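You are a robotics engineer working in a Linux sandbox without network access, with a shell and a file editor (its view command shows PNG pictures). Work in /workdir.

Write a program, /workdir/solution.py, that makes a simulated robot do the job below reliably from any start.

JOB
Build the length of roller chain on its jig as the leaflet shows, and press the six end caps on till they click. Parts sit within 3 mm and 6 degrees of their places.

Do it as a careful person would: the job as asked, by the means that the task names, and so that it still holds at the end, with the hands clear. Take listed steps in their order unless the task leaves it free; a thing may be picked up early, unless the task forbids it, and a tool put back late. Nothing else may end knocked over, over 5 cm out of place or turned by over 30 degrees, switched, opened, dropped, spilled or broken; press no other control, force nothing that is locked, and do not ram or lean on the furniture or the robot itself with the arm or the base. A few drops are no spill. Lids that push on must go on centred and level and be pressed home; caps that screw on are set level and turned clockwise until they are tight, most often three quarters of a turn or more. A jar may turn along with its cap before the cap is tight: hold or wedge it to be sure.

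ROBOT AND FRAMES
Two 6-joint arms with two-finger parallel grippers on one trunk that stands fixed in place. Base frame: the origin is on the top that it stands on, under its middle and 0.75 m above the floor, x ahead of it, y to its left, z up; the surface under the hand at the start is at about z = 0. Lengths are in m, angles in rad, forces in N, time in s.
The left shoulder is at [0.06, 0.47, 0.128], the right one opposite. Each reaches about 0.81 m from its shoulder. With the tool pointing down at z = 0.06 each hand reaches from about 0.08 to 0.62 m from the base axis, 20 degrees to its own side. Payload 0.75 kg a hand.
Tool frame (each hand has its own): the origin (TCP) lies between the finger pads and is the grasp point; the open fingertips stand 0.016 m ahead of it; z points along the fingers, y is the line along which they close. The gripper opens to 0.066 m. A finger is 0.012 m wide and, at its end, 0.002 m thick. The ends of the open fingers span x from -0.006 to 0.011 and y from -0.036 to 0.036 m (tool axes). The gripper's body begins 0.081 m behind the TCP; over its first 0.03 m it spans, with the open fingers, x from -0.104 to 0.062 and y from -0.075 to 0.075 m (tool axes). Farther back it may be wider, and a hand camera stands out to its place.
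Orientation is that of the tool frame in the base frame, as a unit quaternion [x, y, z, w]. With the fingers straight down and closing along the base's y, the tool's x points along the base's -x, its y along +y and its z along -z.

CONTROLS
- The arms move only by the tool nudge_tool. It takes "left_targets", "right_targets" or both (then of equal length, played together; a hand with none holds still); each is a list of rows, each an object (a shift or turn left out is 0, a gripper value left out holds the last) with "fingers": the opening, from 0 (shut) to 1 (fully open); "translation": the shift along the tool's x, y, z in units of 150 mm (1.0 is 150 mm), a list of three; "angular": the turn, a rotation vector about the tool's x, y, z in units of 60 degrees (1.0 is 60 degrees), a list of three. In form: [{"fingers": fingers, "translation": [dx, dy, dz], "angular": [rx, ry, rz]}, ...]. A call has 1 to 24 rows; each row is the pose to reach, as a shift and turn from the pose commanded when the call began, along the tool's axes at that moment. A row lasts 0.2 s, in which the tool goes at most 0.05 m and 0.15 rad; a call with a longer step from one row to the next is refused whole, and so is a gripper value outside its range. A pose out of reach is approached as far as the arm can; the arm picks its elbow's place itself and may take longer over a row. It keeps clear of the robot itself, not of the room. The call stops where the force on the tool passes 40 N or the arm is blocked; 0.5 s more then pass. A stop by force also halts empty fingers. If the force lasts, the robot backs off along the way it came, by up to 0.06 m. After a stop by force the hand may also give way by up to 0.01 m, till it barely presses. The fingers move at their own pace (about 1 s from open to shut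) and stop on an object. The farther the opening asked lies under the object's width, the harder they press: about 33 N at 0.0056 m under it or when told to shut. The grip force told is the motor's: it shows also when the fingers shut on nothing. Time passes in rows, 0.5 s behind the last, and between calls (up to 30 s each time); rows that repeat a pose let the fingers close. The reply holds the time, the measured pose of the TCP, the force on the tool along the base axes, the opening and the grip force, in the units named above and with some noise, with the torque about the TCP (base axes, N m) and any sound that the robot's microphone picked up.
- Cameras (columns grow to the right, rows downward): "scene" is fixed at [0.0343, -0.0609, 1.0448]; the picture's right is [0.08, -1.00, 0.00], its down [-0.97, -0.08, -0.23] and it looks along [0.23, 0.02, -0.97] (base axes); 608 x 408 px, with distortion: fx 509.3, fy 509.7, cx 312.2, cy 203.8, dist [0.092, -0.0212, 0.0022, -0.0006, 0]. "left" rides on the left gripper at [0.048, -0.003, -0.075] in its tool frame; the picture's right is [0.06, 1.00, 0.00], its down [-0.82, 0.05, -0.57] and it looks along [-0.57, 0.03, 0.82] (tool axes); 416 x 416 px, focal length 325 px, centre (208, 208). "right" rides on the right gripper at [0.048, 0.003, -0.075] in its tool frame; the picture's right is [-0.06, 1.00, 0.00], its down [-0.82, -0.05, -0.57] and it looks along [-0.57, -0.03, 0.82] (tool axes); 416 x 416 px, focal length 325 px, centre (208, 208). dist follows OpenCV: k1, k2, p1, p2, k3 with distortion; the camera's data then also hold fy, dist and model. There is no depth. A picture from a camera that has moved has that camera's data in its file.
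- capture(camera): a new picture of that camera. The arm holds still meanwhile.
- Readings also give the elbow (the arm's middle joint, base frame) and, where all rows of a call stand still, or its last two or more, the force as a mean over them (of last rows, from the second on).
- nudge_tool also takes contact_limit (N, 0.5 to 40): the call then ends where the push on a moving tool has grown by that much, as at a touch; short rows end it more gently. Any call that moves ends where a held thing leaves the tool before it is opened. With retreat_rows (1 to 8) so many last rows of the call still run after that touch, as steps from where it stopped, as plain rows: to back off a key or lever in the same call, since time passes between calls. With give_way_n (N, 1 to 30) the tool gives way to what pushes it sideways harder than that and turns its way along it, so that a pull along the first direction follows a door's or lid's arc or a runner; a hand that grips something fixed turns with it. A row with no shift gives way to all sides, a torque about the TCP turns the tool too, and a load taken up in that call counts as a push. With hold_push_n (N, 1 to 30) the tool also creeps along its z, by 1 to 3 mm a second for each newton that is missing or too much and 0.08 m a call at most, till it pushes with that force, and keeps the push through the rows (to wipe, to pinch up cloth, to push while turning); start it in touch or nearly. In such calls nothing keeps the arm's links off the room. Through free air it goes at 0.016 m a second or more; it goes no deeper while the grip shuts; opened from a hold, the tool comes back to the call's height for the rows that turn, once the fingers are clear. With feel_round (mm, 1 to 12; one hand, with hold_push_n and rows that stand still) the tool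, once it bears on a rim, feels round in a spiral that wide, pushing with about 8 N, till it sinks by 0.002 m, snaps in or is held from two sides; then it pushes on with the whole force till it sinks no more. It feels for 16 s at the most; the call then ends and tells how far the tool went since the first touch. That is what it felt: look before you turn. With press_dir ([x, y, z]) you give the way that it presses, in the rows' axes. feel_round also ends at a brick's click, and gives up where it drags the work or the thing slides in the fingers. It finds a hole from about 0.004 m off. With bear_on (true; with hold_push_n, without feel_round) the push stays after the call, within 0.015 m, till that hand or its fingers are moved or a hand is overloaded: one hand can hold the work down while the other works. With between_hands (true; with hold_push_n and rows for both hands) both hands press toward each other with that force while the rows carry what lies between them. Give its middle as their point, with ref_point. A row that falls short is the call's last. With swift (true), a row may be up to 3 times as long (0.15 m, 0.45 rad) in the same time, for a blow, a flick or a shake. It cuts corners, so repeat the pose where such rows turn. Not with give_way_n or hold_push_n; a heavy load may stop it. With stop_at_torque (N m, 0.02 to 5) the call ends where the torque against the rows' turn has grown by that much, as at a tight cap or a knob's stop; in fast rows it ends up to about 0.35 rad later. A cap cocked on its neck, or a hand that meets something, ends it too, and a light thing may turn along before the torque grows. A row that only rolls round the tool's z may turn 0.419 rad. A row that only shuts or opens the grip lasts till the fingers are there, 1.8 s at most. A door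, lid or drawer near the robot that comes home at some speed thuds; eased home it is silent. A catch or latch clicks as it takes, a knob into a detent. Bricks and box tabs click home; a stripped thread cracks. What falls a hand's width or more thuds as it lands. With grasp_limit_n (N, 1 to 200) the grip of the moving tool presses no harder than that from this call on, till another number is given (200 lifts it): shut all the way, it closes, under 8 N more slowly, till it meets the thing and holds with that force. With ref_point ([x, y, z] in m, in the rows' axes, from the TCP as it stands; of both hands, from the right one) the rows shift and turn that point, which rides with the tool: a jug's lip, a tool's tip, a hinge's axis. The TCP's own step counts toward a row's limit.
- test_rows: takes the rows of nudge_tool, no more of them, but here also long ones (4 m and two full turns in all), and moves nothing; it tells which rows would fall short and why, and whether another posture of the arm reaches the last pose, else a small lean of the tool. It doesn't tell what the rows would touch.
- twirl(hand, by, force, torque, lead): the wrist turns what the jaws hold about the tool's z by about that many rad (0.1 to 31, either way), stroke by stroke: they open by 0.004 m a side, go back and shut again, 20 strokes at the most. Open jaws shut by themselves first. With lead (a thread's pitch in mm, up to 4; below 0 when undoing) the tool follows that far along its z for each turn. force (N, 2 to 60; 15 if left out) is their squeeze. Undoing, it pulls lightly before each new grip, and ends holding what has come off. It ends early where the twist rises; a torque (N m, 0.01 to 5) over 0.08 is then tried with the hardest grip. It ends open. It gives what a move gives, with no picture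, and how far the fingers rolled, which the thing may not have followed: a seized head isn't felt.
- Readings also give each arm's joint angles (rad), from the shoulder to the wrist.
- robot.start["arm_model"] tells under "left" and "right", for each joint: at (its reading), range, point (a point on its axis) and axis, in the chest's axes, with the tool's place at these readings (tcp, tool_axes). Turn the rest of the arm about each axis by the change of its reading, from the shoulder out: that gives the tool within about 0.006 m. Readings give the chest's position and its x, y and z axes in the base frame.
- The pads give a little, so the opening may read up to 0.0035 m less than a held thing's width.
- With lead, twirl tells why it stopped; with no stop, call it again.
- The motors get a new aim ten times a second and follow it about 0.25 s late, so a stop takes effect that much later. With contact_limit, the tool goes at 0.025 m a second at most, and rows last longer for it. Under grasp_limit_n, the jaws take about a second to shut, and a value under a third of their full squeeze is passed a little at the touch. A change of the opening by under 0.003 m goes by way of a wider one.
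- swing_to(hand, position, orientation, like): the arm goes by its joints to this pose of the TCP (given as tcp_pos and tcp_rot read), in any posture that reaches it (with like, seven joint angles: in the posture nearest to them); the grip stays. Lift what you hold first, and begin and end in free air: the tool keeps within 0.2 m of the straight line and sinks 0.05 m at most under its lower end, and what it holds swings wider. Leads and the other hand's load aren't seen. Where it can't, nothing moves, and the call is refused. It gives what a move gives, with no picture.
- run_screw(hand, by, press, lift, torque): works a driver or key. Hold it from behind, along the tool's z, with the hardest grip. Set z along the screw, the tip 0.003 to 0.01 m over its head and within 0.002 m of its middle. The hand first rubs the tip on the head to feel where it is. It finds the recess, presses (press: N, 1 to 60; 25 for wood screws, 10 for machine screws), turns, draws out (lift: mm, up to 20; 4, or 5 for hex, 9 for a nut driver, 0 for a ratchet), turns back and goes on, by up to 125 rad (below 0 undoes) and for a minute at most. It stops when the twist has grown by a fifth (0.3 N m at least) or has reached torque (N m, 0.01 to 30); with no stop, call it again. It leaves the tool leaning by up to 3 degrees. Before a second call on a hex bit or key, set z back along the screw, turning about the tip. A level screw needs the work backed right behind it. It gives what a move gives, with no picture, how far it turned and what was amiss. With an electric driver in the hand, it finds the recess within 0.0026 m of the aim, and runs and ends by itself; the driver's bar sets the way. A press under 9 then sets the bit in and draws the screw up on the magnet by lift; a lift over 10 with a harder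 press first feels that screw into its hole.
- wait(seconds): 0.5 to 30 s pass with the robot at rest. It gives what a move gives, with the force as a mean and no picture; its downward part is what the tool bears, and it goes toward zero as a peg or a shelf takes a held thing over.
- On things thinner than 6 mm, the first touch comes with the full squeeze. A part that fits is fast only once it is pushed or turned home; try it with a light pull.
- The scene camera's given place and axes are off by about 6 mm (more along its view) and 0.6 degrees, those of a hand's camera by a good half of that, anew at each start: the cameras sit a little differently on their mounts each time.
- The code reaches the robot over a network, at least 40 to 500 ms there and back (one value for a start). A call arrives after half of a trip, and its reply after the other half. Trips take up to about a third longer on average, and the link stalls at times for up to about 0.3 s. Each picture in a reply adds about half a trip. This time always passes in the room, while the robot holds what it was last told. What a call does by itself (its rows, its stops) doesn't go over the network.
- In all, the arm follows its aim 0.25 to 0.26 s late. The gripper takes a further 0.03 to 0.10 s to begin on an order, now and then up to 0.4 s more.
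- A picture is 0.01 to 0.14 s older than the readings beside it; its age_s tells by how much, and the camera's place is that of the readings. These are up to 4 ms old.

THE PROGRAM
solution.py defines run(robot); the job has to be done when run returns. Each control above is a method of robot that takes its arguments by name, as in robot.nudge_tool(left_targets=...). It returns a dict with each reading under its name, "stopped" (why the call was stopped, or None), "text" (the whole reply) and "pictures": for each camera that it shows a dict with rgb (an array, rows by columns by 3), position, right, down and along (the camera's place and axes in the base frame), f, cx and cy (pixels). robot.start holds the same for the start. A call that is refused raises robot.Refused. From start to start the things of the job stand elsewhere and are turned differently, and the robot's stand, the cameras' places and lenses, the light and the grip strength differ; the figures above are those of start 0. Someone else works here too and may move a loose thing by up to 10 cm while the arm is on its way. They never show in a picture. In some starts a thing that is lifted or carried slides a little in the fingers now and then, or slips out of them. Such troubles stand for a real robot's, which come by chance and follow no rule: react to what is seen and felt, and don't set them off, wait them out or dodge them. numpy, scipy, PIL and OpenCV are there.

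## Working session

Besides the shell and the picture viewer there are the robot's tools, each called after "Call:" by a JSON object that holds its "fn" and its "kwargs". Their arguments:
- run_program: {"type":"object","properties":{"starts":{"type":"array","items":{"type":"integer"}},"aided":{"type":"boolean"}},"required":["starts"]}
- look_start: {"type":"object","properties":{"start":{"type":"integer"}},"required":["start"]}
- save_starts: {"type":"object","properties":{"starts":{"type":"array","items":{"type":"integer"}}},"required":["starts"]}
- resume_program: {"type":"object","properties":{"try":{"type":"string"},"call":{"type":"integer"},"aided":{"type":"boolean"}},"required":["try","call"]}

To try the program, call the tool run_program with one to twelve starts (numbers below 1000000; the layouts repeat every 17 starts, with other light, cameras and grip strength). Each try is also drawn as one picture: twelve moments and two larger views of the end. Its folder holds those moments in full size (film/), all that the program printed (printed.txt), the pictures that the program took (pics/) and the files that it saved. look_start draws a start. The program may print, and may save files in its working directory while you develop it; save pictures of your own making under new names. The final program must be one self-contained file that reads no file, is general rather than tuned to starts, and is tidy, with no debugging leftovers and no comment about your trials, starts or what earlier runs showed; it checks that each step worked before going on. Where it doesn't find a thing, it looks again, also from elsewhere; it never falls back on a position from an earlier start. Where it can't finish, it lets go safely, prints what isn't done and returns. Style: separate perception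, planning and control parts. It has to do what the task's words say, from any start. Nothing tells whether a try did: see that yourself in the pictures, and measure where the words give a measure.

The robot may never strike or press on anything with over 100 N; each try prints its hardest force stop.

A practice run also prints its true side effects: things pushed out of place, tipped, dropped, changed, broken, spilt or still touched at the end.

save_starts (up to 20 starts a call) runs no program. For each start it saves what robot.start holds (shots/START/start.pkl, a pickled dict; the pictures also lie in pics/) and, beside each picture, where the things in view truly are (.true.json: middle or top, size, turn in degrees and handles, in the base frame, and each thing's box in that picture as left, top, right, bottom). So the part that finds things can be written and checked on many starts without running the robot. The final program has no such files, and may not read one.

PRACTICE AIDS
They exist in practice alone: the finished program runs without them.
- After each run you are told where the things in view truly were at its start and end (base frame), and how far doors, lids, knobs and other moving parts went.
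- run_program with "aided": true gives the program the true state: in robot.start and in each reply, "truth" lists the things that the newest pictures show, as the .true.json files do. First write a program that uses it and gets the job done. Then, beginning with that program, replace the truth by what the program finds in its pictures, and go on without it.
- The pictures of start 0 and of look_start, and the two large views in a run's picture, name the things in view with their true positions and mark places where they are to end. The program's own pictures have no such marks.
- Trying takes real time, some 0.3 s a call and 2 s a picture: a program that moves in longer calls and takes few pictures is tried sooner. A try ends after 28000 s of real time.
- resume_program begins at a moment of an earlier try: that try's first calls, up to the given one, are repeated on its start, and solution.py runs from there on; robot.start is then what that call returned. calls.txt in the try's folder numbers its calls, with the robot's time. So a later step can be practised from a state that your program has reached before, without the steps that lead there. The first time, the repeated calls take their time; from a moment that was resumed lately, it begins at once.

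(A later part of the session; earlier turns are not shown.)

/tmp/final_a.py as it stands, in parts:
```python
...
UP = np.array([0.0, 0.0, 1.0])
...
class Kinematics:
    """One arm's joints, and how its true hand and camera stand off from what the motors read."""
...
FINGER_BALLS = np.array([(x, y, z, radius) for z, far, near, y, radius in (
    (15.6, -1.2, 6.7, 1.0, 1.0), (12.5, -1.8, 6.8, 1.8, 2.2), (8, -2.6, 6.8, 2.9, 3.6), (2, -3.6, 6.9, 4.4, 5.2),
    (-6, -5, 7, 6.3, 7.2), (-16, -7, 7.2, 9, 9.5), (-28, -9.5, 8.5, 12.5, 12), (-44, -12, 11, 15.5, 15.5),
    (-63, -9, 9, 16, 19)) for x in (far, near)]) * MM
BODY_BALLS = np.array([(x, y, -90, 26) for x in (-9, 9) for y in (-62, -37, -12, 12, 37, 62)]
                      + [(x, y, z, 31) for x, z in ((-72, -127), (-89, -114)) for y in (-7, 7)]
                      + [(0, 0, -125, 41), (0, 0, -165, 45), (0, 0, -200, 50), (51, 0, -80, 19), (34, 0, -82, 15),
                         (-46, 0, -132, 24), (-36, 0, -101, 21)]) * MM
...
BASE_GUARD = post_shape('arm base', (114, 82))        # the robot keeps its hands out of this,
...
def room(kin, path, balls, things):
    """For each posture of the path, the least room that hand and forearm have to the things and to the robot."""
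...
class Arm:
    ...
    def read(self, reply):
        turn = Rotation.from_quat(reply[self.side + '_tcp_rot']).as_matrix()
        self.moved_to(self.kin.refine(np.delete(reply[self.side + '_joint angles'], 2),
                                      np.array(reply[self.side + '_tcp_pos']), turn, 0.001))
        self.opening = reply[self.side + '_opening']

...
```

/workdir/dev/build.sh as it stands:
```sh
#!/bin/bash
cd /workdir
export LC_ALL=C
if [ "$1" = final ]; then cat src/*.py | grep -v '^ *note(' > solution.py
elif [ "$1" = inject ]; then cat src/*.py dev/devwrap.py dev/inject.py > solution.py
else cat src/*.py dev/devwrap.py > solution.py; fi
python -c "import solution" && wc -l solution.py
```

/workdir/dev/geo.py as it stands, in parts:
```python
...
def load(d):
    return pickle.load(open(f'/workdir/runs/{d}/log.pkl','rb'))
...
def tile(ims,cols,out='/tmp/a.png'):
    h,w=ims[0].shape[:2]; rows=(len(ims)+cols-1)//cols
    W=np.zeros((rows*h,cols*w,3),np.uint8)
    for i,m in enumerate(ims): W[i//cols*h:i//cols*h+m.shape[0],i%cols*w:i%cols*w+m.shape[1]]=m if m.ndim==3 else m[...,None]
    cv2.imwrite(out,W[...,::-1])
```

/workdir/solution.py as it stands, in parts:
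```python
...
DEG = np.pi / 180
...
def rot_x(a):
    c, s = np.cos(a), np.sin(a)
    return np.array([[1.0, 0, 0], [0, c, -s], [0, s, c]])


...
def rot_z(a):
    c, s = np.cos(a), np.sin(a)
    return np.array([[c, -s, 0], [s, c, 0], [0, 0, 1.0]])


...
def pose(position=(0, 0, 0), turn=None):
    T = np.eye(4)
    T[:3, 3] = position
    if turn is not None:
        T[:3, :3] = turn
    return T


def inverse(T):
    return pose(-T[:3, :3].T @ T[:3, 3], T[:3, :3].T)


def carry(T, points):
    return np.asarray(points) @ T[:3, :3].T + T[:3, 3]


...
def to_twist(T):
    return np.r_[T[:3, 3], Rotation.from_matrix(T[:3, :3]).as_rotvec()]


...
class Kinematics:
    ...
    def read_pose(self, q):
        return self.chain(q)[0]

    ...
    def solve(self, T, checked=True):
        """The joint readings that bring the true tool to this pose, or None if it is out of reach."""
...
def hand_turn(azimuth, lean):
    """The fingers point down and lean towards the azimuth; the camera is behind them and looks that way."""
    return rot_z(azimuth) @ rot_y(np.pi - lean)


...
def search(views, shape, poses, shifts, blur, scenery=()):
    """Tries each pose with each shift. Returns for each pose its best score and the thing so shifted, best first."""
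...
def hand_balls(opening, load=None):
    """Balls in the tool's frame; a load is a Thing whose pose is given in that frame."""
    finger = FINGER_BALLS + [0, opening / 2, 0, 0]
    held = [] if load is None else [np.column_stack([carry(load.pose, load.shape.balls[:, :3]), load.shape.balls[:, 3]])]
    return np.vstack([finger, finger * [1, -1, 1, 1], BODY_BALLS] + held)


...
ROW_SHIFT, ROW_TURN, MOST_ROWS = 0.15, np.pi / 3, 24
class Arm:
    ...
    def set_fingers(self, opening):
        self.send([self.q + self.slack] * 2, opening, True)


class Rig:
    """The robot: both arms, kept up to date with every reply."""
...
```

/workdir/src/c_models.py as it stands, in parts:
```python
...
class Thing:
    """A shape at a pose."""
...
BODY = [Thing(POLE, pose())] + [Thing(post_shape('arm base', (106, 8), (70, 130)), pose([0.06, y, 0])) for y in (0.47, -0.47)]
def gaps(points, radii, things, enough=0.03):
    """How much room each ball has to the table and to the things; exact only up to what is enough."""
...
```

```bash
cd /workdir; cat src/c_models.py; cat dev/devwrap.py dev/inject.py; cat dev/nt.sh
```

```text
PIN_X = 31.75 / 2           # half the chain's pitch
PLATE_RADIUS, PIN_RADIUS, ROLLER_RADIUS = 7.85, 2.7, 10.27


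def pin_link_shape():
    shape = Shape('pin link')
    foot, collar, tip = 3.8, 3.95, 1.6
    plate_bottom, plate_top, collar_top, top = 8.9, 11.1, 25.0, 145.0
    shape.add_link_plate(7.8, plate_bottom, plate_top, (1, 0), (1, 0))
    for x in (PIN_X, -PIN_X):
        shape.add_rod(x, 0, foot, 0, plate_bottom, 2, weight=0.5)
        shape.add_arc(x, 0, 0, foot, -1, 6, (0.5, 0))
        shape.add_rod(x, 0, collar, plate_top, collar_top, 3, weight=0.5)
        shape.add_rod(x, 0, PIN_RADIUS, collar_top, top - 2, 16, weight=0.7)
        shape.add_rod(x, 0, PIN_RADIUS, top - 2, top, 0, tip)
        shape.add_arc(x, 0, top, tip, 1, 8, (0.7, 0))
        shape.add_arc(x, 0, collar_top, collar, 1, 8, (0, 0.3))
    return shape.finish()


def inner_link_shape():
    shape = Shape('inner link')
    thickness, top, bush, hole = 2.7, 14.0, 7.2, 4.4
    shape.add_link_plate(PLATE_RADIUS, 0, thickness, (0.7, 0.7), (0.4, 0.2))
    shape.add_link_plate(PLATE_RADIUS, top - thickness, top, (0.4, 0.2), (1, 0.7))
    for x in (PIN_X, -PIN_X):
        shape.add_rod(x, 0, bush, thickness, top - thickness, 3)
        shape.add_hole(x, 0, top - 0.2, hole, 1, 10)
        shape.add_hole(x, 0, 0.2, hole, -1, 10)
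    return shape.finish()


def outer_plate_shape():
    shape = Shape('outer plate')
    top, hole = 2.2, 3.05
    shape.add_link_plate(PLATE_RADIUS, 0, top, (1, 0), (1, 0))
    for x in (PIN_X, -PIN_X):
        shape.add_hole(x, 0, top - 0.5, hole, 1, 10, dark=False)
        shape.add_hole(x, 0, 0.5, hole, -1, 10, dark=False)
    return shape.finish()


def roller_shape():
    shape = Shape('roller')
    top, hole = 108.0, 4.45
    shape.add_rod(0, 0, ROLLER_RADIUS, 0, top, 24)
    for z, up in ((0, -1), (top, 1)):
        shape.add_arc(0, 0, z - up * 0.3, ROLLER_RADIUS, up, 24, (1, 0.5))
        shape.add_hole(0, 0, z, hole, up, 12)
    return shape.finish()


def end_cap_shape():
    shape = Shape('end cap')
    radius, flat, hole, shoulder, top = 7.9, 6.5, 3.0, 12.0, 13.7
    shape.add_rod(0, 0, radius, 0, shoulder, 5)
    shape.add_rod(0, 0, radius, shoulder, top, 0, flat)
    shape.add_arc(0, 0, 0, radius, -1, 24, (1, 0.5))
    shape.add_arc(0, 0, shoulder, radius, 1, 20, (0.6, 0.3))
    shape.add_arc(0, 0, top, flat, 1, 20, (0.8, 0.8))
    shape.add_hole(0, 0, 0, hole, -1, 10)
    return shape.finish()


def jig_shape():
    """A block with six holes, and the lugs that it is bolted down by."""
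    shape = Shape('jig')
    shape.add_block(0, 0, 230, 60.3, 0, 20, 6)
    shape.add_block(0, 0, 266, 30, 0, 9)
    for i in range(6):
        shape.add_hole((2 * i - 5) * PIN_X, 0, 19, 4.1, 1, 12)
    return shape.finish()


def plate_tray_shape():
    """A board with a rail for the outer plates and holes for the pin links."""
    shape = Shape('plate tray')
    shape.add_block(0, 0, 230, 180, 0, 16, 8)
    shape.add_block(0, -55, 205, 9, 16, 24, 12, 0.3)
    for x, side in itertools.product((-70, 0, 70), (1, -1)):
        shape.add_hole(x + side * PIN_X, 55, 15, 4.1, 1, 8)
    return shape.finish()


def roller_tray_shape():
    shape = Shape('roller tray')
    shape.add_block(0, 0, 210, 210, 0, 16, 8)
    return shape.finish()


def leaflet_shape():
    """The board, upright and facing -y, with the room that its stand takes behind it."""
    shape = Shape('leaflet')
    width, height = 420.0, 297.0
    shape.add_block(0, 86, width, 170, 0, height)
    corners = np.array([[-1, 0, 1], [-1, 0, 0], [1, 0, 0], [1, 0, 1]]) * [width / 2, 0, height]
    front = np.array([0.0, -1.0, 0.0])
    for a, b in zip(corners, corners[1:]):
        shape.add_line(a, b, front, front, 16, (1, 1))
    return shape.finish()


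def shaft_shape(radius, *places):
    """A stretch from the middle of a long part."""
    shape = Shape('shaft')
    for x in places:
        shape.add_rod(x, 0, radius, 8, 62, 7)
    return shape.finish()


def block_shape(name, length, width, height):
    shape = Shape(name)
    shape.add_block(0, 0, length, width, 0, height)
    return shape.finish()


def post_shape(name, *levels):
    """Upright cylinders on one axis, each given by its radius and its height."""
    shape = Shape(name)
    for radius, height in levels:
        shape.add_rod(0, 0, radius, 0, height, 0)
    return shape.finish()


PIN_LINK, INNER_LINK, OUTER_PLATE = pin_link_shape(), inner_link_shape(), outer_plate_shape()
ROLLER, END_CAP = roller_shape(), end_cap_shape()
JIG, PLATE_TRAY, ROLLER_TRAY, LEAFLET = jig_shape(), plate_tray_shape(), roller_tray_shape(), leaflet_shape()
SHAFTS = {PIN_LINK: shaft_shape(PIN_RADIUS, PIN_X, -PIN_X), ROLLER: shaft_shape(ROLLER_RADIUS, 0)}
POLE = post_shape('pole', (66, 28), (48, 75), (22, 1000))


class Thing:
    """A shape at a pose."""

    def __init__(self, shape, T):
        self.shape, self.pose = shape, T
        self.share = self.evidence = 0.0        # how well pictures bore it out when it was fitted

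    @property
    def middle(self):
        return carry(self.pose, self.shape.middle)

    def solids(self):
        return [carry(self.pose, points) for points in self.shape.solids]

    def distance(self, points):
        return self.shape.distance(carry(inverse(self.pose), points))

    def hides(self, points, eye, margin):
        ray = eye - points
        along = np.clip(((self.middle - points) * ray).sum(1) / (ray * ray).sum(1), 0, 1)
        hidden = norm(points + along[:, None] * ray - self.middle) < self.shape.radius + max(margin, 0)
        if hidden.any():
            to_own = inverse(self.pose)
            hidden[hidden] = self.shape.hides(carry(to_own, points[hidden]), carry(to_own, eye), margin)
        return hidden


BODY = [Thing(POLE, pose())] + [Thing(post_shape('arm base', (106, 8), (70, 130)), pose([0.06, y, 0])) for y in (0.47, -0.47)]


def gaps(points, radii, things, enough=0.03):
    """How much room each ball has to the table and to the things; exact only up to what is enough."""
    flat, radii = points.reshape(-1, 3), np.broadcast_to(radii, points.shape[:-1]).ravel()
    room = np.minimum(flat[:, 2] - radii, enough)
    low, high = flat.min(0) - radii.max() - enough, flat.max(0) + radii.max() + enough
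    for thing in things:
        corners = carry(thing.pose, thing.shape.corners)
        own_low, own_high = corners.min(0), corners.max(0)
        if np.all(own_low < high) and np.all(own_high > low):
            near = np.flatnonzero(np.maximum(own_low - flat, flat - own_high).max(1) < radii + enough)
            if len(near):
                room[near] = np.minimum(room[near], thing.distance(flat[near]) - radii[near])
    return room.reshape(points.shape[:-1])


# ---- development logging (not part of the final program) ----
import pickle as _pickle, time as _time, traceback as _traceback
_run = run


class _Logged:
    def __init__(self, robot):
        self._robot, self.start, self.Refused = robot, robot.start, robot.Refused
        self._file, self.count = open('log.pkl', 'wb'), 0
        self._put('start', {}, robot.start)
        globals()['DEV'] = self

    def _put(self, name, arguments, reply):
        reply = dict(reply)
        reply['pictures'] = {k: dict(p, rgb=cv2.imencode('.png', np.asarray(p['rgb'], np.uint8))[1].tobytes())
                             for k, p in reply.get('pictures', {}).items()}
        if reply.get('truth'): self.truth = reply['truth']
        _pickle.dump((name, arguments, reply), self._file); self._file.flush()

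    def __getattr__(self, name):
        def call(**arguments):
            reply = getattr(self._robot, name)(**arguments)
            self.count += 1
            self._put(name, arguments, reply)
            if reply.get('stopped') or 'out of reach' in reply['text']:
                note('   !!', reply.get('stopped'), [l for l in reply['text'].split('\n') if 'out of reach' in l])
            if reply.get('heard'): note('   heard', reply['heard'])
            return reply
        return call


_notes = None


def note(*a):
    global _notes
    if _notes is None: _notes = open('notes.txt', 'w')
    print('#%d' % DEV.count, *a, file=_notes, flush=True)


def run(robot):
    np.set_printoptions(suppress=True, linewidth=200, precision=1)
    t0, c0 = _time.time(), _time.process_time()
    logged = _Logged(robot)
    try: _run(logged)
    except Exception: note(_traceback.format_exc()); raise
    finally: print('calls %d real %.0f cpu %.0f' % (logged.count, _time.time() - t0, _time.process_time() - c0))


# ---- development only: lets parts go on purpose ----
import random as _random
_rise, _logged_run = Hand.rise, run
_drops = []


def _dropping_rise(self):
    if self.held is not None and self.tool[2, 3] < 0.19 and getattr(self, '_seen', None) is not self.held.shape:
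        for drop in _drops:
            if drop['shape'] is self.held.shape and getattr(self, '_fresh', False):
                drop['count'] -= 1
                if drop['count'] == -1:
                    self.line(shifted(self.tool, drop['height'] * UP), 0.012)
                    note('INJECT', self.held.shape.name, self.tool[:3, 3] * 1000)
                    self.set_fingers(self.opening + 0.006)
                    self.set_fingers(0)
                    self._fresh = False
                    raise Setback('injected drop')
    self._fresh = False
    _rise(self)


_take = Hand.take
def _marking_take(self, *a):
    _take(self, *a); self._fresh = True


Hand.rise, Hand.take = _dropping_rise, _marking_take


def run(robot):
    r = _random.Random(str(robot.start['left_tcp_pos']) + str(robot.start['right_ft_force']))
    for shape, n in r.sample([(PIN_LINK, 3), (INNER_LINK, 2), (OUTER_PLATE, 3), (ROLLER, 6), (END_CAP, 6)], 2):
        _drops.append(dict(shape=shape, count=r.randrange(n), height=r.uniform(0.01, 0.1)))
    _logged_run(robot)
#!/bin/bash
# notes of a run, one line per note
python3 - "$@" <<'PY'
import sys,re,glob
t=open(glob.glob(f'/workdir/runs/{sys.argv[1]}*')[0]+'/notes.txt').read()
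t=re.sub(r'\n \[',' [',t); t=re.sub(r'(\d\.\d\d)\d+',r'\1',t); t=re.sub(r' +',' ',t).replace('np.float64','').replace('[ ','[').replace(' ]',']')
print(t)
PY
```

```bash
cd /workdir; cat > dev/p2run.py <<'EOF'


import re, pickle
def run(robot):
    rig=Rig(robot,Hand); arm=rig.arms[0]; k=arm.kin
    rng=np.random.default_rng(5); out=[]
    def test(poses,f):
        start=inverse(k.read_pose(arm.q+arm.slack)); rows=[]
        for T in poses:
            t=to_twist(start@T)
            rows.append({'translation':(t[:3]/ROW_SHIFT).tolist(),'angular':(t[3:]/ROW_TURN).tolist(),'fingers':f})
        try: txt=robot.test_rows(left_targets=rows)['text']
        except robot.Refused as e: return None,'REFUSED '+str(e)
        m=re.search(r'\(row (\d+): ([^;]*);',txt)
        return (int(m.group(1))-1,m.group(2)) if m else (len(rows),'ok')
    for actual in (1.0,0.3):
      arm.set_fingers(actual*0.066)
      n=0
      while n<230:
        a=rng.uniform(-130,10)*DEG; z=rng.choice([0.018,0.018,0.03,0.06,0.1,0.14]); f=float(rng.choice([0.0,0.3,0.6,1.0]))
        R=rot_z(rng.uniform(0,2*np.pi))@rot_x(rng.choice([0,0,1])*rng.uniform(-20,20)*DEG)@hand_turn(0,rng.uniform(-55,65)*DEG)
        P=lambda r,h=z: pose([0.06+r*np.cos(a),0.47+r*np.sin(a),h],R)
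        if any(k.solve(P(r,h)) is None for r,h in ((0.25,0.2),(0.25,z),(0.18,z),(0.14,z))): continue
        if (carry(P(0.2),hand_balls(f*0.066)[:,:3])[:,2]-hand_balls(f*0.066)[:,3]).min()<0: continue
        n+=1
        rs=np.arange(0.25,0.045,-0.01)
        i,why=test([P(0.25,0.2)]+[P(r) for r in rs],f)
        if i is None or i<2 or i>len(rs): out.append((a,z,f,actual,R,None,why,i)); continue
        fine=np.arange(rs[i-2]+0.002,rs[i-1]-0.0101,-0.001)[:21]
        j,why2=test([P(0.25,0.2),P(0.25)]+[P(r) for r in fine],f)
        out.append((a,z,f,actual,R,fine[min(j-2,len(fine)-1)] if j is not None and j>=2 else None,why2,i))
    pickle.dump(out,open('probe.pkl','wb'))
    from collections import Counter
    print(Counter(o[6] for o in out))
EOF
export LC_ALL=C; cat src/*.py dev/p2run.py | grep -v '^ *note(' > solution.py; python -c "import solution"
```

```text
(no output)
```

Call:
{"fn": "run_program", "kwargs": {"starts": [179], "aided": true}}

```text
start 179: the program ran to its end; ended at 71 s after 857 calls; force stops 0; side effects: none; picture: runs/026_start179/film.png
truly, at the start (base frame, m): pin link middle [0.195, 0.077, 0.073], turned 118.0 degrees; outer plate middle [0.224, 0.403, 0.025], turned -95.0 degrees; pin link middle [0.35, -0.01, 0.073], turned -9.0 degrees; pin link middle [0.423, 0.33, 0.073], turned 104.0 degrees; inner link middle [0.133, 0.368, 0.007], turned 175.0 degrees; inner link middle [0.361, 0.407, 0.023], turned -44.0 degrees; conveyor roller middle [0.282, -0.208, 0.07], turned -89.0 degrees; conveyor roller middle [0.284, -0.273, 0.07], turned -89.0 degrees; conveyor roller middle [0.286, -0.338, 0.07], turned -89.0 degrees; conveyor roller middle [0.342, -0.207, 0.07], turned -89.0 degrees; conveyor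 roller middle [0.344, -0.272, 0.07], turned -89.0 degrees; conveyor roller middle [0.346, -0.336, 0.07], turned -89.0 degrees; end cap middle [0.18, -0.211, 0.023], turned -89.0 degrees; end cap middle [0.182, -0.276, 0.023], turned -89.0 degrees; end cap middle [0.184, -0.341, 0.023], turned -89.0 degrees; end cap middle [0.227, -0.209, 0.023], turned -89.0 degrees
truly, at the end (base frame, m): pin link middle [0.195, 0.077, 0.073], turned 118.0 degrees; outer plate middle [0.224, 0.403, 0.025], turned -95.0 degrees; pin link middle [0.35, -0.01, 0.073], turned -9.0 degrees; pin link middle [0.423, 0.33, 0.073], turned 104.0 degrees; inner link middle [0.133, 0.368, 0.007], turned 175.0 degrees; inner link middle [0.361, 0.407, 0.023], turned -44.0 degrees; conveyor roller middle [0.282, -0.208, 0.07], turned -89.0 degrees; conveyor roller middle [0.284, -0.273, 0.07], turned -89.0 degrees; conveyor roller middle [0.286, -0.338, 0.07], turned -89.0 degrees; conveyor roller middle [0.342, -0.207, 0.07], turned -89.0 degrees; conveyor roller middle [0.344, -0.272, 0.07], turned -89.0 degrees; conveyor roller middle [0.346, -0.336, 0.07], turned -89.0 degrees; end cap middle [0.18, -0.211, 0.023], turned -89.0 degrees; end cap middle [0.182, -0.276, 0.023], turned -89.0 degrees; end cap middle [0.184, -0.341, 0.023], turned -89.0 degrees; end cap middle [0.227, -0.209, 0.023], turned -89.0 degrees
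Counter({"the arm would meet the robot's body": 394, 'joint 6 at its end (1 is at the shoulder)': 62, 'joint 5 at its end (1 is at the shoulder)': 2, 'ok': 2})
```

```bash
cd /workdir; dev/build.sh; cat > dev/p3.py <<'EOF'
import pickle, sys
exec(open('/workdir/dev/lib.py').read())
D=[o for o in pickle.load(open('/workdir/runs/026_start179/probe.pkl','rb')) if o[5] is not None and 'body' in o[6]]
print(len(D))
G=[Thing(BASE_GUARD, pose([0.06,0.47,0.1]))]
rows=[]
for a,z,f,act,R,r,why,i in D:
    T=pose([0.06+r*np.cos(a),0.47+r*np.sin(a),z],R)
    b=hand_balls(f*0.066); nf=2*len(FINGER_BALLS)
    g=gaps(carry(T,b[:,:3])+0.1*UP,b[:,3],G,0.2)
    # tool axes relative to the radial
    rad=np.array([np.cos(a),np.sin(a),0])
    rows.append((z,f,act,r*1000,g[:nf].min()*1000,g[nf:].min()*1000,R[:,0]@rad,R[:,1]@rad,R[:,2]@rad,a/DEG))
rows=np.array(rows); np.set_printoptions(suppress=True,linewidth=200,precision=2)
for z in (0.018,0.06,0.14):
    s=rows[rows[:,0]==z]; s=s[np.argsort(s[:,3])]
    print(s[::max(1,len(s)//22)])
EOF
python dev/p3.py
```

```text
2157 solution.py
394
[[   0.02    0.      0.3   105.    -21.03   12.21   -0.68   -0.18   -0.71  -77.61]
 [   0.02    0.3     0.3   114.    -18.63   -0.57   -0.73   -0.55   -0.41  -90.08]
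 [   0.02    0.      0.3   120.    -10.22   -2.64   -0.68   -0.64   -0.35  -93.92]
 [   0.02    0.3     0.3   128.     -7.64    2.48    0.71   -0.62   -0.35  -87.87]
 [   0.02    1.      0.3   133.     -9.46    5.91   -0.85   -0.46   -0.24   -4.45]
 [   0.02    0.6     0.3   139.     -2.84   -4.46   -1.      0.08    0.03  -10.76]
 [   0.02    0.6     1.    141.     -5.4    -1.86   -0.96   -0.29   -0.02  -33.34]
 [   0.02    0.      0.3   143.     -6.11   -0.05   -0.04    1.     -0.    -64.5 ]
 [   0.02    1.      0.3   146.    -27.69   -0.22    0.58    0.82   -0.01   -2.61]
 [   0.02    1.      0.3   150.    -24.23   -6.86    0.28   -0.96   -0.09  -37.84]
 [   0.02    1.      1.    152.     -4.63    6.29    0.66   -0.71   -0.23 -106.95]
 [   0.02    0.6     1.    157.     -4.49    0.45   -0.63    0.77   -0.05  -58.27]
 [   0.02    0.      1.    159.     19.96   10.76    0.34   -0.92   -0.19  -60.01]
 [   0.02    0.6     1.    160.      2.57    3.14    0.72   -0.69   -0.08    1.39]
 [   0.02    0.6     1.    164.     -5.62   -2.06   -0.1     0.99    0.01  -72.27]
 [   0.02    0.3     1.    166.      0.88  -13.13   -0.8    -0.57    0.16  -83.03]
 [   0.02    0.3     1.    168.      9.11   -2.1    -0.04   -1.     -0.01  -97.17]
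 [   0.02    0.6     0.3   168.      4.38   -7.55   -0.14   -0.99   -0.06  -66.98]
 [   0.02    0.      1.    171.     29.55   -4.32    0.15   -0.98   -0.1   -96.26]
 [   0.02    1.      1.    171.     -5.89  -10.97    0.05    1.     -0.03  -65.44]
 [   0.02    0.      0.3   172.     24.84  -14.04   -0.     -1.      0.    -70.56]
 [   0.02    1.      1.    176.     -3.73   -1.25    0.63    0.77    0.07  -28.6 ]
 [   0.02    0.6     0.3   182.     11.57  -15.41   -0.11    0.99    0.09  -74.43]
 [   0.02    0.6     1.    187.     15.69   -7.31    0.15   -0.99    0.06  -61.15]
 [   0.02    0.6     0.3   191.     17.56   -3.59    0.25    0.97    0.07  -22.83]
 [   0.02    0.      0.3   194.     29.39  -25.42   -0.25    0.91    0.33 -103.75]
 [   0.02    1.      1.    206.      7.03  -16.96   -0.27    0.89    0.36  -10.5 ]]
[[   0.06    1.      0.3   117.    -31.46   14.75    0.33   -0.83   -0.44  -73.11]
 [   0.06    1.      1.    125.     -3.44   48.43   -0.9    -0.16   -0.41  -32.44]
 [   0.06    0.      1.    126.     -5.74   42.38   -0.88    0.46   -0.13  -59.02]
 [   0.06    0.3     0.3   128.    -12.16    9.2     0.15   -0.98   -0.15  -77.29]
 [   0.06    0.6     0.3   131.     -3.57   59.18   -0.69   -0.28   -0.67 -121.34]
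 [   0.06    1.      0.3   132.    -25.59   28.5    -0.16    0.98   -0.08  -58.57]
 [   0.06    1.      0.3   134.    -24.13   13.56   -0.14    0.98   -0.12  -10.1 ]
 [   0.06    0.3     0.3   138.     -9.54   36.36    0.36   -0.93    0.1   -88.65]
 [   0.06    0.3     0.3   140.     -4.67   40.62   -0.27   -0.96   -0.03  -43.1 ]
 [   0.06    0.6     0.3   141.    -15.53   21.8     0.02   -1.      0.01 -123.75]
 [   0.06    1.      0.3   142.    -10.14   41.06    0.8     0.6     0.05  -34.82]
 [   0.06    0.      1.    143.     14.89   52.73   -0.69   -0.51   -0.51    8.95]
 [   0.06    1.      1.    145.     -8.7    42.07   -0.71    0.7    -0.08  -46.5 ]
 [   0.06    0.      1.    147.     20.39   30.66    0.24   -0.88   -0.4  -100.09]
 [   0.06    0.      1.    149.      1.65   12.95    0.68   -0.71    0.19  -61.63]
 [   0.06    0.3     1.    151.     -1.1    12.35   -0.85    0.37    0.37  -18.62]
 [   0.06    0.      1.    152.     13.78   34.74   -0.27   -0.96   -0.04  -69.95]
 [   0.06    1.      0.3   155.     -4.76   -5.7    -0.7     0.68    0.23   -2.85]
 [   0.06    0.3     0.3   157.     -1.43   14.42    0.55   -0.79    0.25  -35.04]
 [   0.06    0.      0.3   161.     19.57   -5.74   -0.03   -1.      0.04  -57.24]
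 [   0.06    0.6     1.    161.     -2.62    5.86    0.07   -0.99    0.08  -21.55]
 [   0.06    0.6     1.    166.      3.1    33.43   -0.35    0.93    0.13  -10.43]
 [   0.06    0.      1.    175.     14.84    2.9     0.56    0.76    0.33  -13.33]
 [   0.06    0.3     1.    182.     12.21   15.22    0.35   -0.87    0.35  -13.14]
 [   0.06    0.      1.    194.     35.63   -3.39   -0.17   -0.95    0.26 -103.12]]
[[   0.14    0.6     0.3    49.     41.34  118.5     0.26   -0.97   -0.    -16.68]
 [   0.14    1.      1.     52.     41.45  118.73   -0.78    0.6    -0.15  -24.56]
 [   0.14    0.3     0.3    53.     41.1   116.51   -0.95    0.3     0.04    0.68]
 [   0.14    0.      0.3    56.     42.67   48.2     0.43   -0.65   -0.63  -60.53]
 [   0.14    0.6     0.3    56.     40.53   74.21    0.58   -0.68   -0.45  -96.25]
 [   0.14    1.      1.     57.     41.35  121.09   -0.92   -0.39   -0.07  -37.59]
 [   0.14    0.6     1.     60.     41.15  116.91   -0.97   -0.24    0.04  -98.92]
 [   0.14    0.      1.     62.     41.35  121.05   -0.84    0.54   -0.06 -109.5 ]
 [   0.14    0.6     1.     65.     38.25  108.5    -0.87   -0.5    -0.05 -102.75]
 [   0.14    0.6     1.     66.     36.93  101.3     0.75   -0.65   -0.1   -19.21]
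 [   0.14    0.6     0.3    70.     40.03   94.79   -0.57    0.79    0.23 -105.38]
 [   0.14    0.3     1.     73.     40.84  113.84    0.13    0.99   -0.01   -7.89]
 [   0.14    1.      0.3    74.     41.97   81.72   -0.26    0.92   -0.29  -57.31]
 [   0.14    0.      0.3    74.     42.47   95.53    0.09    0.99   -0.12  -81.37]
 [   0.14    0.3     1.     76.     40.33  106.21   -0.55    0.83    0.12  -63.79]
 [   0.14    0.      1.     77.     40.11  101.25   -0.93   -0.25    0.26  -92.2 ]
 [   0.14    0.3     0.3    81.     40.02   92.57   -0.92    0.1     0.39   -5.66]
 [   0.14    1.      0.3    83.     30.02   92.53   -0.09    0.93    0.35  -87.62]
 [   0.14    0.3     0.3    84.     43.64   35.09    0.03   -1.     -0.05  -58.41]
 [   0.14    0.6     1.     91.     40.26  104.74   -0.53   -0.84    0.13 -114.59]
 [   0.14    1.      0.3    93.     36.91   75.95   -0.41   -0.83    0.39  -42.49]
 [   0.14    0.6     1.     98.     40.08   86.32   -0.04   -1.      0.02  -55.26]
 [   0.14    0.3     1.    102.     40.15   82.56   -0.21   -0.97    0.12   -4.06]
 [   0.14    0.6     1.    108.     42.83   82.42    0.66    0.66    0.37  -33.02]
 [   0.14    0.      1.    111.     43.96   62.22    0.53   -0.78    0.34 -124.66]
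 [   0.14    0.3     1.    133.     44.6    66.31   -0.65    0.52    0.56  -41.05]
 [   0.14    0.      0.3   137.     48.42   61.85   -0.54   -0.67    0.51  -65.64]]
```

```bash
cd /workdir; cat > dev/p3.py <<'EOF'
import pickle, sys
exec(open('/workdir/dev/lib.py').read())
from scipy.optimize import least_squares
D=[o for o in pickle.load(open('/workdir/runs/026_start179/probe.pkl','rb')) if o[5] is not None and 'body' in o[6]]
np.set_printoptions(suppress=True,linewidth=200,precision=1)
nf=2*len(FINGER_BALLS)
P=[];Rr=[];Z=[];A=[]
for a,z,f,act,R,r,why,i in D:
    T=pose([r*np.cos(a),r*np.sin(a),z],R); b=hand_balls(act*0.066)
    P.append(carry(T,b[:,:3])); Rr.append(b[:,3]); Z.append(z); A.append(a)
P=np.array(P)*1000; Rr=np.array(Rr)*1000; Z=np.array(Z); A=np.array(A)
rho=np.hypot(P[...,0],P[...,1]); zz=P[...,2]
def cyl(r,h): 
    dr=rho-r; dz=zz-h
    return np.hypot(np.maximum(dr,0),np.maximum(dz,0))+np.minimum(np.maximum(dr,dz),0)
grp=np.r_[np.tile(np.repeat(np.arange(9),2),2),np.full(len(BODY_BALLS),9)]
def model(p):
    d=np.minimum(np.minimum(cyl(p[0],p[1]),cyl(p[2],p[3])),cyl(p[4],p[5]))
    ex=np.r_[p[6:16]][grp]
    return (d-Rr-ex)
def res(p): return np.r_[model(p).min(1),0.1*p[6:16]]
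best=None
for p0 in ([106,8,70,80,45,130],[114,40,90,82,45,130],[130,20,90,100,60,130]):
    s=least_squares(res,np.r_[p0,np.zeros(10)],loss='soft_l1',f_scale=2)
    r=model(s.x).min(1)
    print(s.x, 'pct',np.percentile(r,[1,5,25,50,75,95,99]))
    if best is None or s.cost<best.cost: best=s
m=model(best.x); r=m.min(1)
for z in np.unique(Z): print(z,(Z==z).sum(),np.percentile(r[Z==z],[1,5,25,50,75,95,99]))
for lo in range(-130,10,20):
    k=(A/DEG>=lo)&(A/DEG<lo+20)&(Z<0.07); print(lo,k.sum(),np.percentile(r[k],[5,25,50,75,95]))
print(np.bincount(grp[m.argmin(1)]))
EOF
python dev/p3.py
```

```text
[148.3  21.  119.9 102.5  75.2 142.4 -19.1 -17.8 -14.9 -12.  -11.8 -15.1 -21.3 -15.4 -19.3 -24.9] pct [-12.6  -6.7  -1.9   0.1   1.7   8.3  24.3]
[119.   72.4 114.4 101.4  70.2 140.7 -17.  -15.3 -13.5 -10.4  -9.7  -9.6 -17.4 -11.7 -18.  -20.9] pct [-13.6  -7.2  -2.   -0.2   2.1   7.9  23.3]
[156.7  29.4 128.2 110.8  83.5 150.7 -27.5 -26.7 -23.3 -20.3 -20.2 -23.8 -32.4 -23.8 -27.7 -33.4] pct [-12.7  -6.7  -1.8   0.1   1.6   7.9  23.7]
0.018 106 [-15.8  -8.5  -2.5  -0.3   0.7   2.9   4.6]
0.03 55 [-9.6 -5.1 -2.1  1.4  4.5  7.5  9.8]
0.06 75 [-10.3  -8.3  -3.2  -0.4   2.2   7.9   9.1]
0.1 77 [-9.7 -5.7 -1.1  0.5  1.4  4.9  7.7]
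0.14 81 [-6.5 -3.3 -1.   0.1  1.5 23.7 27.9]
-130 19 [-0.6 -0.1  1.   2.9  5. ]
-110 27 [-7.7 -4.3 -0.9  1.   3.6]
-90 30 [-15.3  -6.4  -3.4   0.2   2. ]
-70 38 [-8.  -4.  -1.   0.3  4.6]
-50 32 [-4.  -2.3  0.1  2.9  6.9]
-30 45 [-5.9 -1.4  0.8  2.7  8.9]
-10 45 [-5.1 -1.4 -0.1  2.4  6.7]
[30  0 68 97 25  5  1 89 10 69]
```

```bash
cd /workdir; cat > dev/p4.py <<'EOF'
import pickle, sys
exec(open('/workdir/dev/lib.py').read())
from scipy.optimize import least_squares
D=[o for o in pickle.load(open('/workdir/runs/026_start179/probe.pkl','rb')) if o[5] is not None and 'body' in o[6] and o[1]<0.11]
np.set_printoptions(suppress=True,linewidth=200,precision=1)
Rs=np.array([o[4] for o in D]); ps=np.array([[o[5]*np.cos(o[0]),o[5]*np.sin(o[0]),o[1]] for o in D])*1000; op=np.array([o[3]*33 for o in D]); Z=np.array([o[1] for o in D]); A=np.array([o[0] for o in D])
NF,NB=int(sys.argv[1]),int(sys.argv[2]); NG=int(sys.argv[3])
def model(p,soft=0):
    g=p[:3*NG].reshape(-1,3); f=p[3*NG:3*NG+4*NF].reshape(-1,4); b=p[3*NG+4*NF:].reshape(-1,4)
    F=np.repeat(f[None],len(D),0); F[:,:,1]+=op[:,None]; B=np.repeat(b[None],len(D),0)
    S=np.concatenate([F,B],1); S=np.concatenate([S,S*[1,-1,1,1]],1)
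    W=np.einsum('nij,nkj->nki',Rs,S[...,:3])+ps[:,None]
    rho=np.hypot(W[...,0],W[...,1])
    # rounded cylinders: core radius, core height, rounding
    d=np.stack([np.hypot(np.maximum(rho-c[0],0),np.maximum(W[...,2]-c[1],0))-c[2] for c in g],-1)-S[...,3:4]
    d=d.reshape(len(D),-1)
    if soft: return -soft*np.log(np.exp(-(d-d.min(1,keepdims=True))/soft).sum(1))+d.min(1)
    return d.min(1)
rng=np.random.default_rng(0); best=None
for t in range(int(sys.argv[4])):
    f=np.array([(2,3+0.2*(16-z),z,5+0.1*(16-z)) for z in np.linspace(10,-55,NF)])+rng.normal(size=(NF,4))*4
    b=np.array([(0,60,-90,15),(0,30,-90,20),(-80,5,-120,20),(45,5,-80,10),(0,5,-125,30)][:NB])+rng.normal(size=(NB,4))*5
    g=np.array([(60,40,45),(30,100,40),(90,0,20)][:NG])+rng.normal(size=(NG,3))*10
    p=np.r_[g.ravel(),f.ravel(),b.ravel()]; p0=p.copy()
    for soft in (3,1,0.3):
        s=least_squares(lambda p:np.r_[model(p,soft),0.01*(p-p0)],p,loss='soft_l1',f_scale=1,max_nfev=60); p=s.x
    if best is None or s.cost<best.cost: best=s
p=best.x; r=model(p)
print(best.cost,np.percentile(r,[0,1,5,25,50,75,95,99,100])); print(p[:3*NG].reshape(-1,3)); print(p[3*NG:].reshape(-1,4))
for lo in range(-130,10,20):
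    k=(A/DEG>=lo)&(A/DEG<lo+20); print(lo,k.sum(),np.percentile(r[k],[5,25,50,75,95]))
EOF
timeout 500 python dev/p4.py 3 4 2 8
```

```text
1.9052001418838467 [0.  0.  0.  0.  0.  0.  0.2 0.3 0.3]
[[136.6 122.9  -4.2]
 [  4.9 141.9  48. ]]
[[  -2.1   27.    -3.9    4.2]
 [  -2.1   -8.7  -63.8    3.9]
 [  11.7   17.6  -73.1   -1.6]
 [  -3.9   55.3 -107.6    4.1]
 [ -21.4   19.8 -108.1    4.2]
 [-103.8    0.1 -151.     8.8]
 [  47.4    9.6 -101.5    4. ]]
-130 30 [0.  0.  0.  0.  0.2]
-110 39 [0.  0.  0.  0.  0.2]
-90 35 [0.  0.  0.  0.  0.2]
-70 52 [0.  0.  0.  0.  0.1]
-50 44 [0.  0.  0.  0.  0.2]
-30 55 [0.  0.  0.  0.1 0.3]
-10 58 [0.  0.  0.  0.  0.1]
```

```bash
cd /workdir; python - <<'EOF'
s=open('dev/p4.py').read()
s=s.replace("np.maximum(W[...,2]-c[1],0))-c[2] for","np.maximum(W[...,2]-c[1],0))+np.minimum(np.maximum(rho-c[0],W[...,2]-c[1]),0)-c[2] for")
open('dev/p4.py','w').write(s)
EOF
timeout 550 python dev/p4.py 3 4 2 10
```

```text
611.8713072447086 [-18.3 -11.1  -6.9  -1.6   0.1   1.5   6.    8.4  14.1]
[[143.7 120.6 -24.2]
 [ -4.5 119.5  70.7]]
[[   0.1   -7.7    1.     2.6]
 [  12.3   10.4  -44.5    5.5]
 [ -15.7   15.7  -38.1   -0.9]
 [   2.5   50.1  -93.9   13.9]
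 [  -7.9   33.6 -104.4   25.7]
 [ -87.2   13.4 -104.4    6.9]
 [  33.7  -19.5  -93.4    7.6]]
-130 30 [-2.5 -0.   0.9  3.1  6.9]
-110 39 [-7.1 -1.7  0.   1.2  4.4]
-90 35 [-13.2  -5.4  -2.1  -0.7   3. ]
-70 52 [-6.  -2.1 -0.3  0.5  3.5]
-50 44 [-3.4 -0.   0.4  2.6  5.1]
-30 55 [-5.  -0.7  0.3  2.6  6.1]
-10 58 [-6.  -1.3  0.   1.3  6.5]
```

```bash
cd /workdir; cat >> dev/p3.py <<'EOF'
print('simple')
low=Z<0.11
bz=np.r_[hand_balls(0.02)[:,2]]*1000
def m2(p):
    ex=np.where(grp==9,p[2],np.where(grp<2,p[3],0))
    return (cyl(p[0],p[1])-Rr-ex).min(1)
for fix in (0,1):
  s=least_squares(lambda p:np.r_[m2(p)[low],fix*100*p[3]],[108,90,-10,-4],loss='soft_l1',f_scale=2); r=m2(s.x)
  print(s.x,np.percentile(r[low],[1,5,25,50,75,95,99]))
  for z in np.unique(Z): print(z,(Z==z).sum(),np.percentile(r[Z==z],[1,5,25,50,75,95,99]))
# upper arm test at the high probes
k=Kinematics('left'); g=[]
for (a,z,f,act,R,r,why,i),mm in zip(D,m2(s.x)):
    if z>0.09:
        q=k.solve(pose([0.06+r*np.cos(a),0.47+r*np.sin(a),z],R),False); g.append(room(k,[q],hand_balls(act*0.066),BODY)[0]*1000)
print('room at high refusals',np.percentile(g,[1,5,25,50,75,95,99]))
EOF
python dev/p3.py | sed -n '/simple/,$p'; dev/nt.sh 025_start179 | grep -E "MOVE|SETBACK" | cut -c1-170
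```

```text
simple
[105.3  89.4  -8.1  -3.7] [-12.8  -8.7  -3.   -0.2   2.7   7.6   9.6]
0.018 106 [-15.2 -10.1  -3.9  -0.5   2.4   5.3   9.4]
0.03 55 [-9.7 -6.5 -3.5  0.1  2.6  6.   7.1]
0.06 75 [-12.3 -10.   -4.3  -0.8   2.5   7.9   9.7]
0.1 77 [-4.5 -3.3 -0.8  0.4  3.1  8.7 11.8]
0.14 81 [29.6 31.4 36.1 36.6 37.7 38.7 43.4]
[105.5  87.2  -7.   -0. ] [-13.   -9.1  -3.   -0.    2.9   6.7  10.7]
0.018 106 [-16.9 -10.3  -3.9  -0.6   2.4   5.4   9.1]
0.03 55 [-10.3  -6.4  -3.7  -0.1   2.    5.9   7.4]
0.06 75 [-11.3  -9.7  -3.7  -0.5   3.1   6.7   7.5]
0.1 77 [-5.7 -4.2 -1.7  0.7  3.5  9.5 13.2]
0.14 81 [29.7 31.6 34.6 35.4 36.2 39.5 45.1]
room at high refusals [-25.6 -21.3 -11.9  -5.8  10.   13.   15. ]
#123 MOVE pin link 1 left 0.9 [422.6 333.5 72.3] slot w 37.1 lean 25 at [0. 0. 80.] deep 4.0
#159 MOVE pin link 2 left 0.7 [195.6 79.2 73.3] slot w 37.1 lean 35 at [0. 0. 45.] deep 12.0
#195 MOVE pin link 3 left 0.3 [350.9 -7.2 72.7] slot w 37.1 lean 45 at [0. 0. 45.] deep 4.0
#230 MOVE inner link 1 left 0.9 [359.6 410. 22.2] slot w 47.4 lean 45 at [0. 0. 7.] deep 13.5
#270 MOVE inner link 2 left 3.8 [132.7 370. 7.] slot w 15.7 lean 30 at [16. 0. 7.] deep 13.00
#283 SETBACK injected drop
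#377 MOVE inner link 2 left 6.0 [129.5 370.3 7.2] slot w 15.7 lean 15 at [-16. 0. 7.] deep 13.00
#380 SETBACK stopped on the way down
#473 MOVE inner link 2 left 6.3 [129.5 370. 6.6] slot w 15.7 lean 30 at [16. 0. 7.] deep 13.00
#476 SETBACK stopped on the way down
#569 MOVE inner link 2 left 7.0 [129.5 370. 6.5] slot w 47.4 lean 45 at [0. 0. 7.] deep 13.5
#571 SETBACK stopped on the way down
#666 MOVE inner link 2 left 8.6 [129.4 370.1 7.3] slot w 15.7 lean 15 at [-16. 0. 7.] deep 13.00
#669 SETBACK stopped on the way down
#760 MOVE inner link 2 left 8.6 [129.7 370.1 7.] [140. 100. 0.] w 15.7 lean 30 at [16. 0. 7.] deep 13.00
#762 SETBACK stopped on the way down
```

```bash
cd /workdir; ls runs/024_start157; git -C /workdir log --oneline 2>/dev/null | head -3; f=$(ls runs/024_start157/*.py 2>/dev/null | head -1); [ -n "$f" ] && sed -n '/def take/,/def still_holds/p' $f; for s in 171 174 175 186; do echo == $s; dev/nt.sh 025_start$s | grep -E "settled|SETBACK" | awk '{printf "%s | ", $0} END {print ""}' | sed 's/settled//g' | cut -c1-1500; done
```

```text
calls.txt
film
film.png
log.pkl
notes.txt
pics
printed.txt
solution.py
    def take(self, goal, grasp, shape):
        """Closes the open fingers on the part at this pose of the tool. A part that is taken with the very
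        fingertips lies flat on something, and they go down till they touch that."""
        pads = grasp.pinch + np.outer([0.5, -0.5], [0, max(grasp.width, 0.03), 0])
        self.settle(goal, pads)
        for _ in range(2):
            miss = self.miss(goal, pads).mean(0)
            if 1.5 * MM < abs(miss[2]) < 6 * MM or norm(miss[:2]) > 2.2 * MM:
                self.aim(goal, pads)
                self.dip(goal, pads)
        miss = self.miss(goal, pads).mean(0)
        expect(norm(np.r_[miss[:2], max(miss[2], 0)]) < 3.5 * MM, 'the fingers do not get down to the %s' % shape.name)
        if grasp.at_tips:
            self.dip(shifted(goal, -3.5 * MM * UP), pads)
            self.relax()
        wide = self.opening
        self.set_fingers(0)
        note('take', 'miss', self.miss(goal, pads).mean(0) * 1000, 'open', self.opening * 1000)
        if abs(self.opening + PAD_GIVE - grasp.width) > 2.5 * MM:
            self.set_fingers(wide)
            raise Setback('the fingers did not close on the %s' % shape.name)
        pinch = pose(grasp.pinch)
        askew = to_twist(inverse(self.tool @ pinch) @ goal @ pinch) * [1, 0, 1, 0, 1, 0]       # the pads true up the rest
        self.held, self.grasp = Thing(shape, pinch @ from_twist(askew) @ inverse(grasp.pose @ pinch)), grasp

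    def still_holds(self):
== 171
#131  [0.5 -0.1 -1.] | #253  [0.6 -0.5 0.3] | #258 SETBACK injected drop | #367  [0.3 0.4 1.] | #406  [1.7 0.3 -0.8] | #438 SETBACK something has moved: pin link | #539  [0.1 -0.3 1.1] | #571  [0.2 0.9 1.7] | #610  [0.3 0.3 1.4] | #656  [0. -0.7 -0.2] | #698  [0.6 0.4 2.] | #703  [0.5 0.8 5.1] | #708  [0. 1. 6.] | #708 SETBACK the fingers do not get down to the outer plate | #802  [0.5 -0.5 0.2] | #807 SETBACK injected drop | #941  [0.8 0.3 0.8] | #945 SETBACK the fingers did not close on the outer plate | #1025 SETBACK the outer plate is not as it seemed | #1111  [-0. 0.9 2.1] | #1118  [0.3 -0.1 1.7] | #1149 SETBACK the outer plate is not as it seemed | #1271 SETBACK the outer plate is not as it seemed | #1390 SETBACK the outer plate is not as it seemed | #1566 SETBACK no outer plate is found within reach | #1712 SETBACK no outer plate is found within reach | #1834 SETBACK the outer plate is not as it seemed | 
== 174
#129  [-0.3 -0.5 0.6] | #134 SETBACK injected drop | #284  [0.6 -0.4 -0.8] | #319  [0.7 -0.6 -1.1] | #364  [-0.2 1.4 1.9] | #372  [-0.4 0.3 4.2] | #378  [0.2 1.6 5.8] | #378 SETBACK the fingers do not get down to the pin link | #474  [0.4 -0.8 0.6] | #515  [-0. 0.4 -1.4] | #520 SETBACK injected drop | #623  [1.3 -0.3 1.9] | #628  [1.7 0.8 1.6] | #671  [0.7 -0.5 1.4] | #715  [-0.5 0.6 -0.3] | #754  [0.8 -1.2 -0.4] | #792  [1. -0.7 0.8] | #833  [0.2 -0.8 3.2] | #836  [0.5 -0.2 1.3] | #879  [0. 0.2 -0.3] | #922  [-0.1 0.3 0.9] | #981  [0.5 0.3 -0.1] | #1023  [0.6 0.7 0.8] | #1063  [0.4 0.3 0.1] | #1107  [0.7 -0.1 -0.9] | #1140  [0.5 0.1 -0.7] | #1174  [0.6 -0.3 1.1] | #1212  [0.6 0.7 -0.6] | #1245  [0.1 0.2 -0.1] | #1282  [0.1 0.6 0.] | 
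== 175
#134  [-0.5 1. -1.3] | #177  [0.1 -0.1 0.5] | #218  [0.5 1.2 2.3] | #222  [0.4 0.9 4.9] | #229  [0.5 1.3 8.1] | #229 SETBACK the fingers do not get down to the pin link | #324  [0.3 0.1 1.4] | #361  [-0.1 -0.7 1.] | #400  [0.7 -0.2 -0.] | #405 SETBACK injected drop | #511  [0.2 -0.3 -1.2] | #574  [-0.1 -0.3 0.1] | #615  [-0.2 0.3 -1.] | #653  [-0.4 -0.1 0.2] | #689  [0.2 1. 0.2] | #694 SETBACK injected drop | #779  [1.3 0.5 -0.2] | #829  [0.1 -0.1 0.3] | #869  [0.3 -0.5 0.3] | #912  [-0.2 -0.3 -0.1] | #956  [0.1 0.3 0.2] | #1000  [-0. -1.1 -0.4] | #1041  [0.4 -0.2 -0.3] | #1080  [-0.3 0.3 0.4] | #1118  [-0.6 0.8 -0.] | #1154  [0.6 -0.1 -0.1] | #1195  [0.5 -0.3 -0.3] | #1229  [0. 1. 0.5] | 
== 186
#134  [-0. -0.5 -0.5] | #169  [0.6 1.3 1.1] | #201  [0.4 0.4 2.] | #208  [0.2 0.7 5.3] | #216  [0.4 1.8 7.7] | #216 SETBACK the fingers do not get down to the pin link | #319  [-0.2 0.1 -1.2] | #324 SETBACK injected drop | #499  [-0.6 -0.1 0.8] | #544  [0.6 -0.2 -0.3] | #587  [-0.2 0.9 1.5] | #629  [0.4 -1. 0.3] | #665  [-0.1 -0.7 -0.7] | #701  [0.9 0.4 -0.7] | #715 SETBACK the outer plate does not show in the fingers | #813  [-0.3 -0.2 -0.4] | #857  [0.8 0.4 -0.3] | #902  [0.5 0.1 0.7] | #939  [0.2 -0.3 -0.7] | #982  [0.7 0.2 0.1] | #1031  [0.8 -0.3 0.5] | #1072  [0.6 -0.2 0.4] | #1119  [0.3 0.6 1.4] | #1124 SETBACK injected drop | #1217  [0.4 -0.3 0.] | #1255  [0.5 -0. -0.1] | #1290  [0.5 0.2 1.6] | #1322 SETBACK stopped close to the goal | #1417  [-0.1 0.6 -0.4] | #1456  [-0.5 -1.3 -0.5] | #1490  [1.2 0.1 0.3] | 
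```

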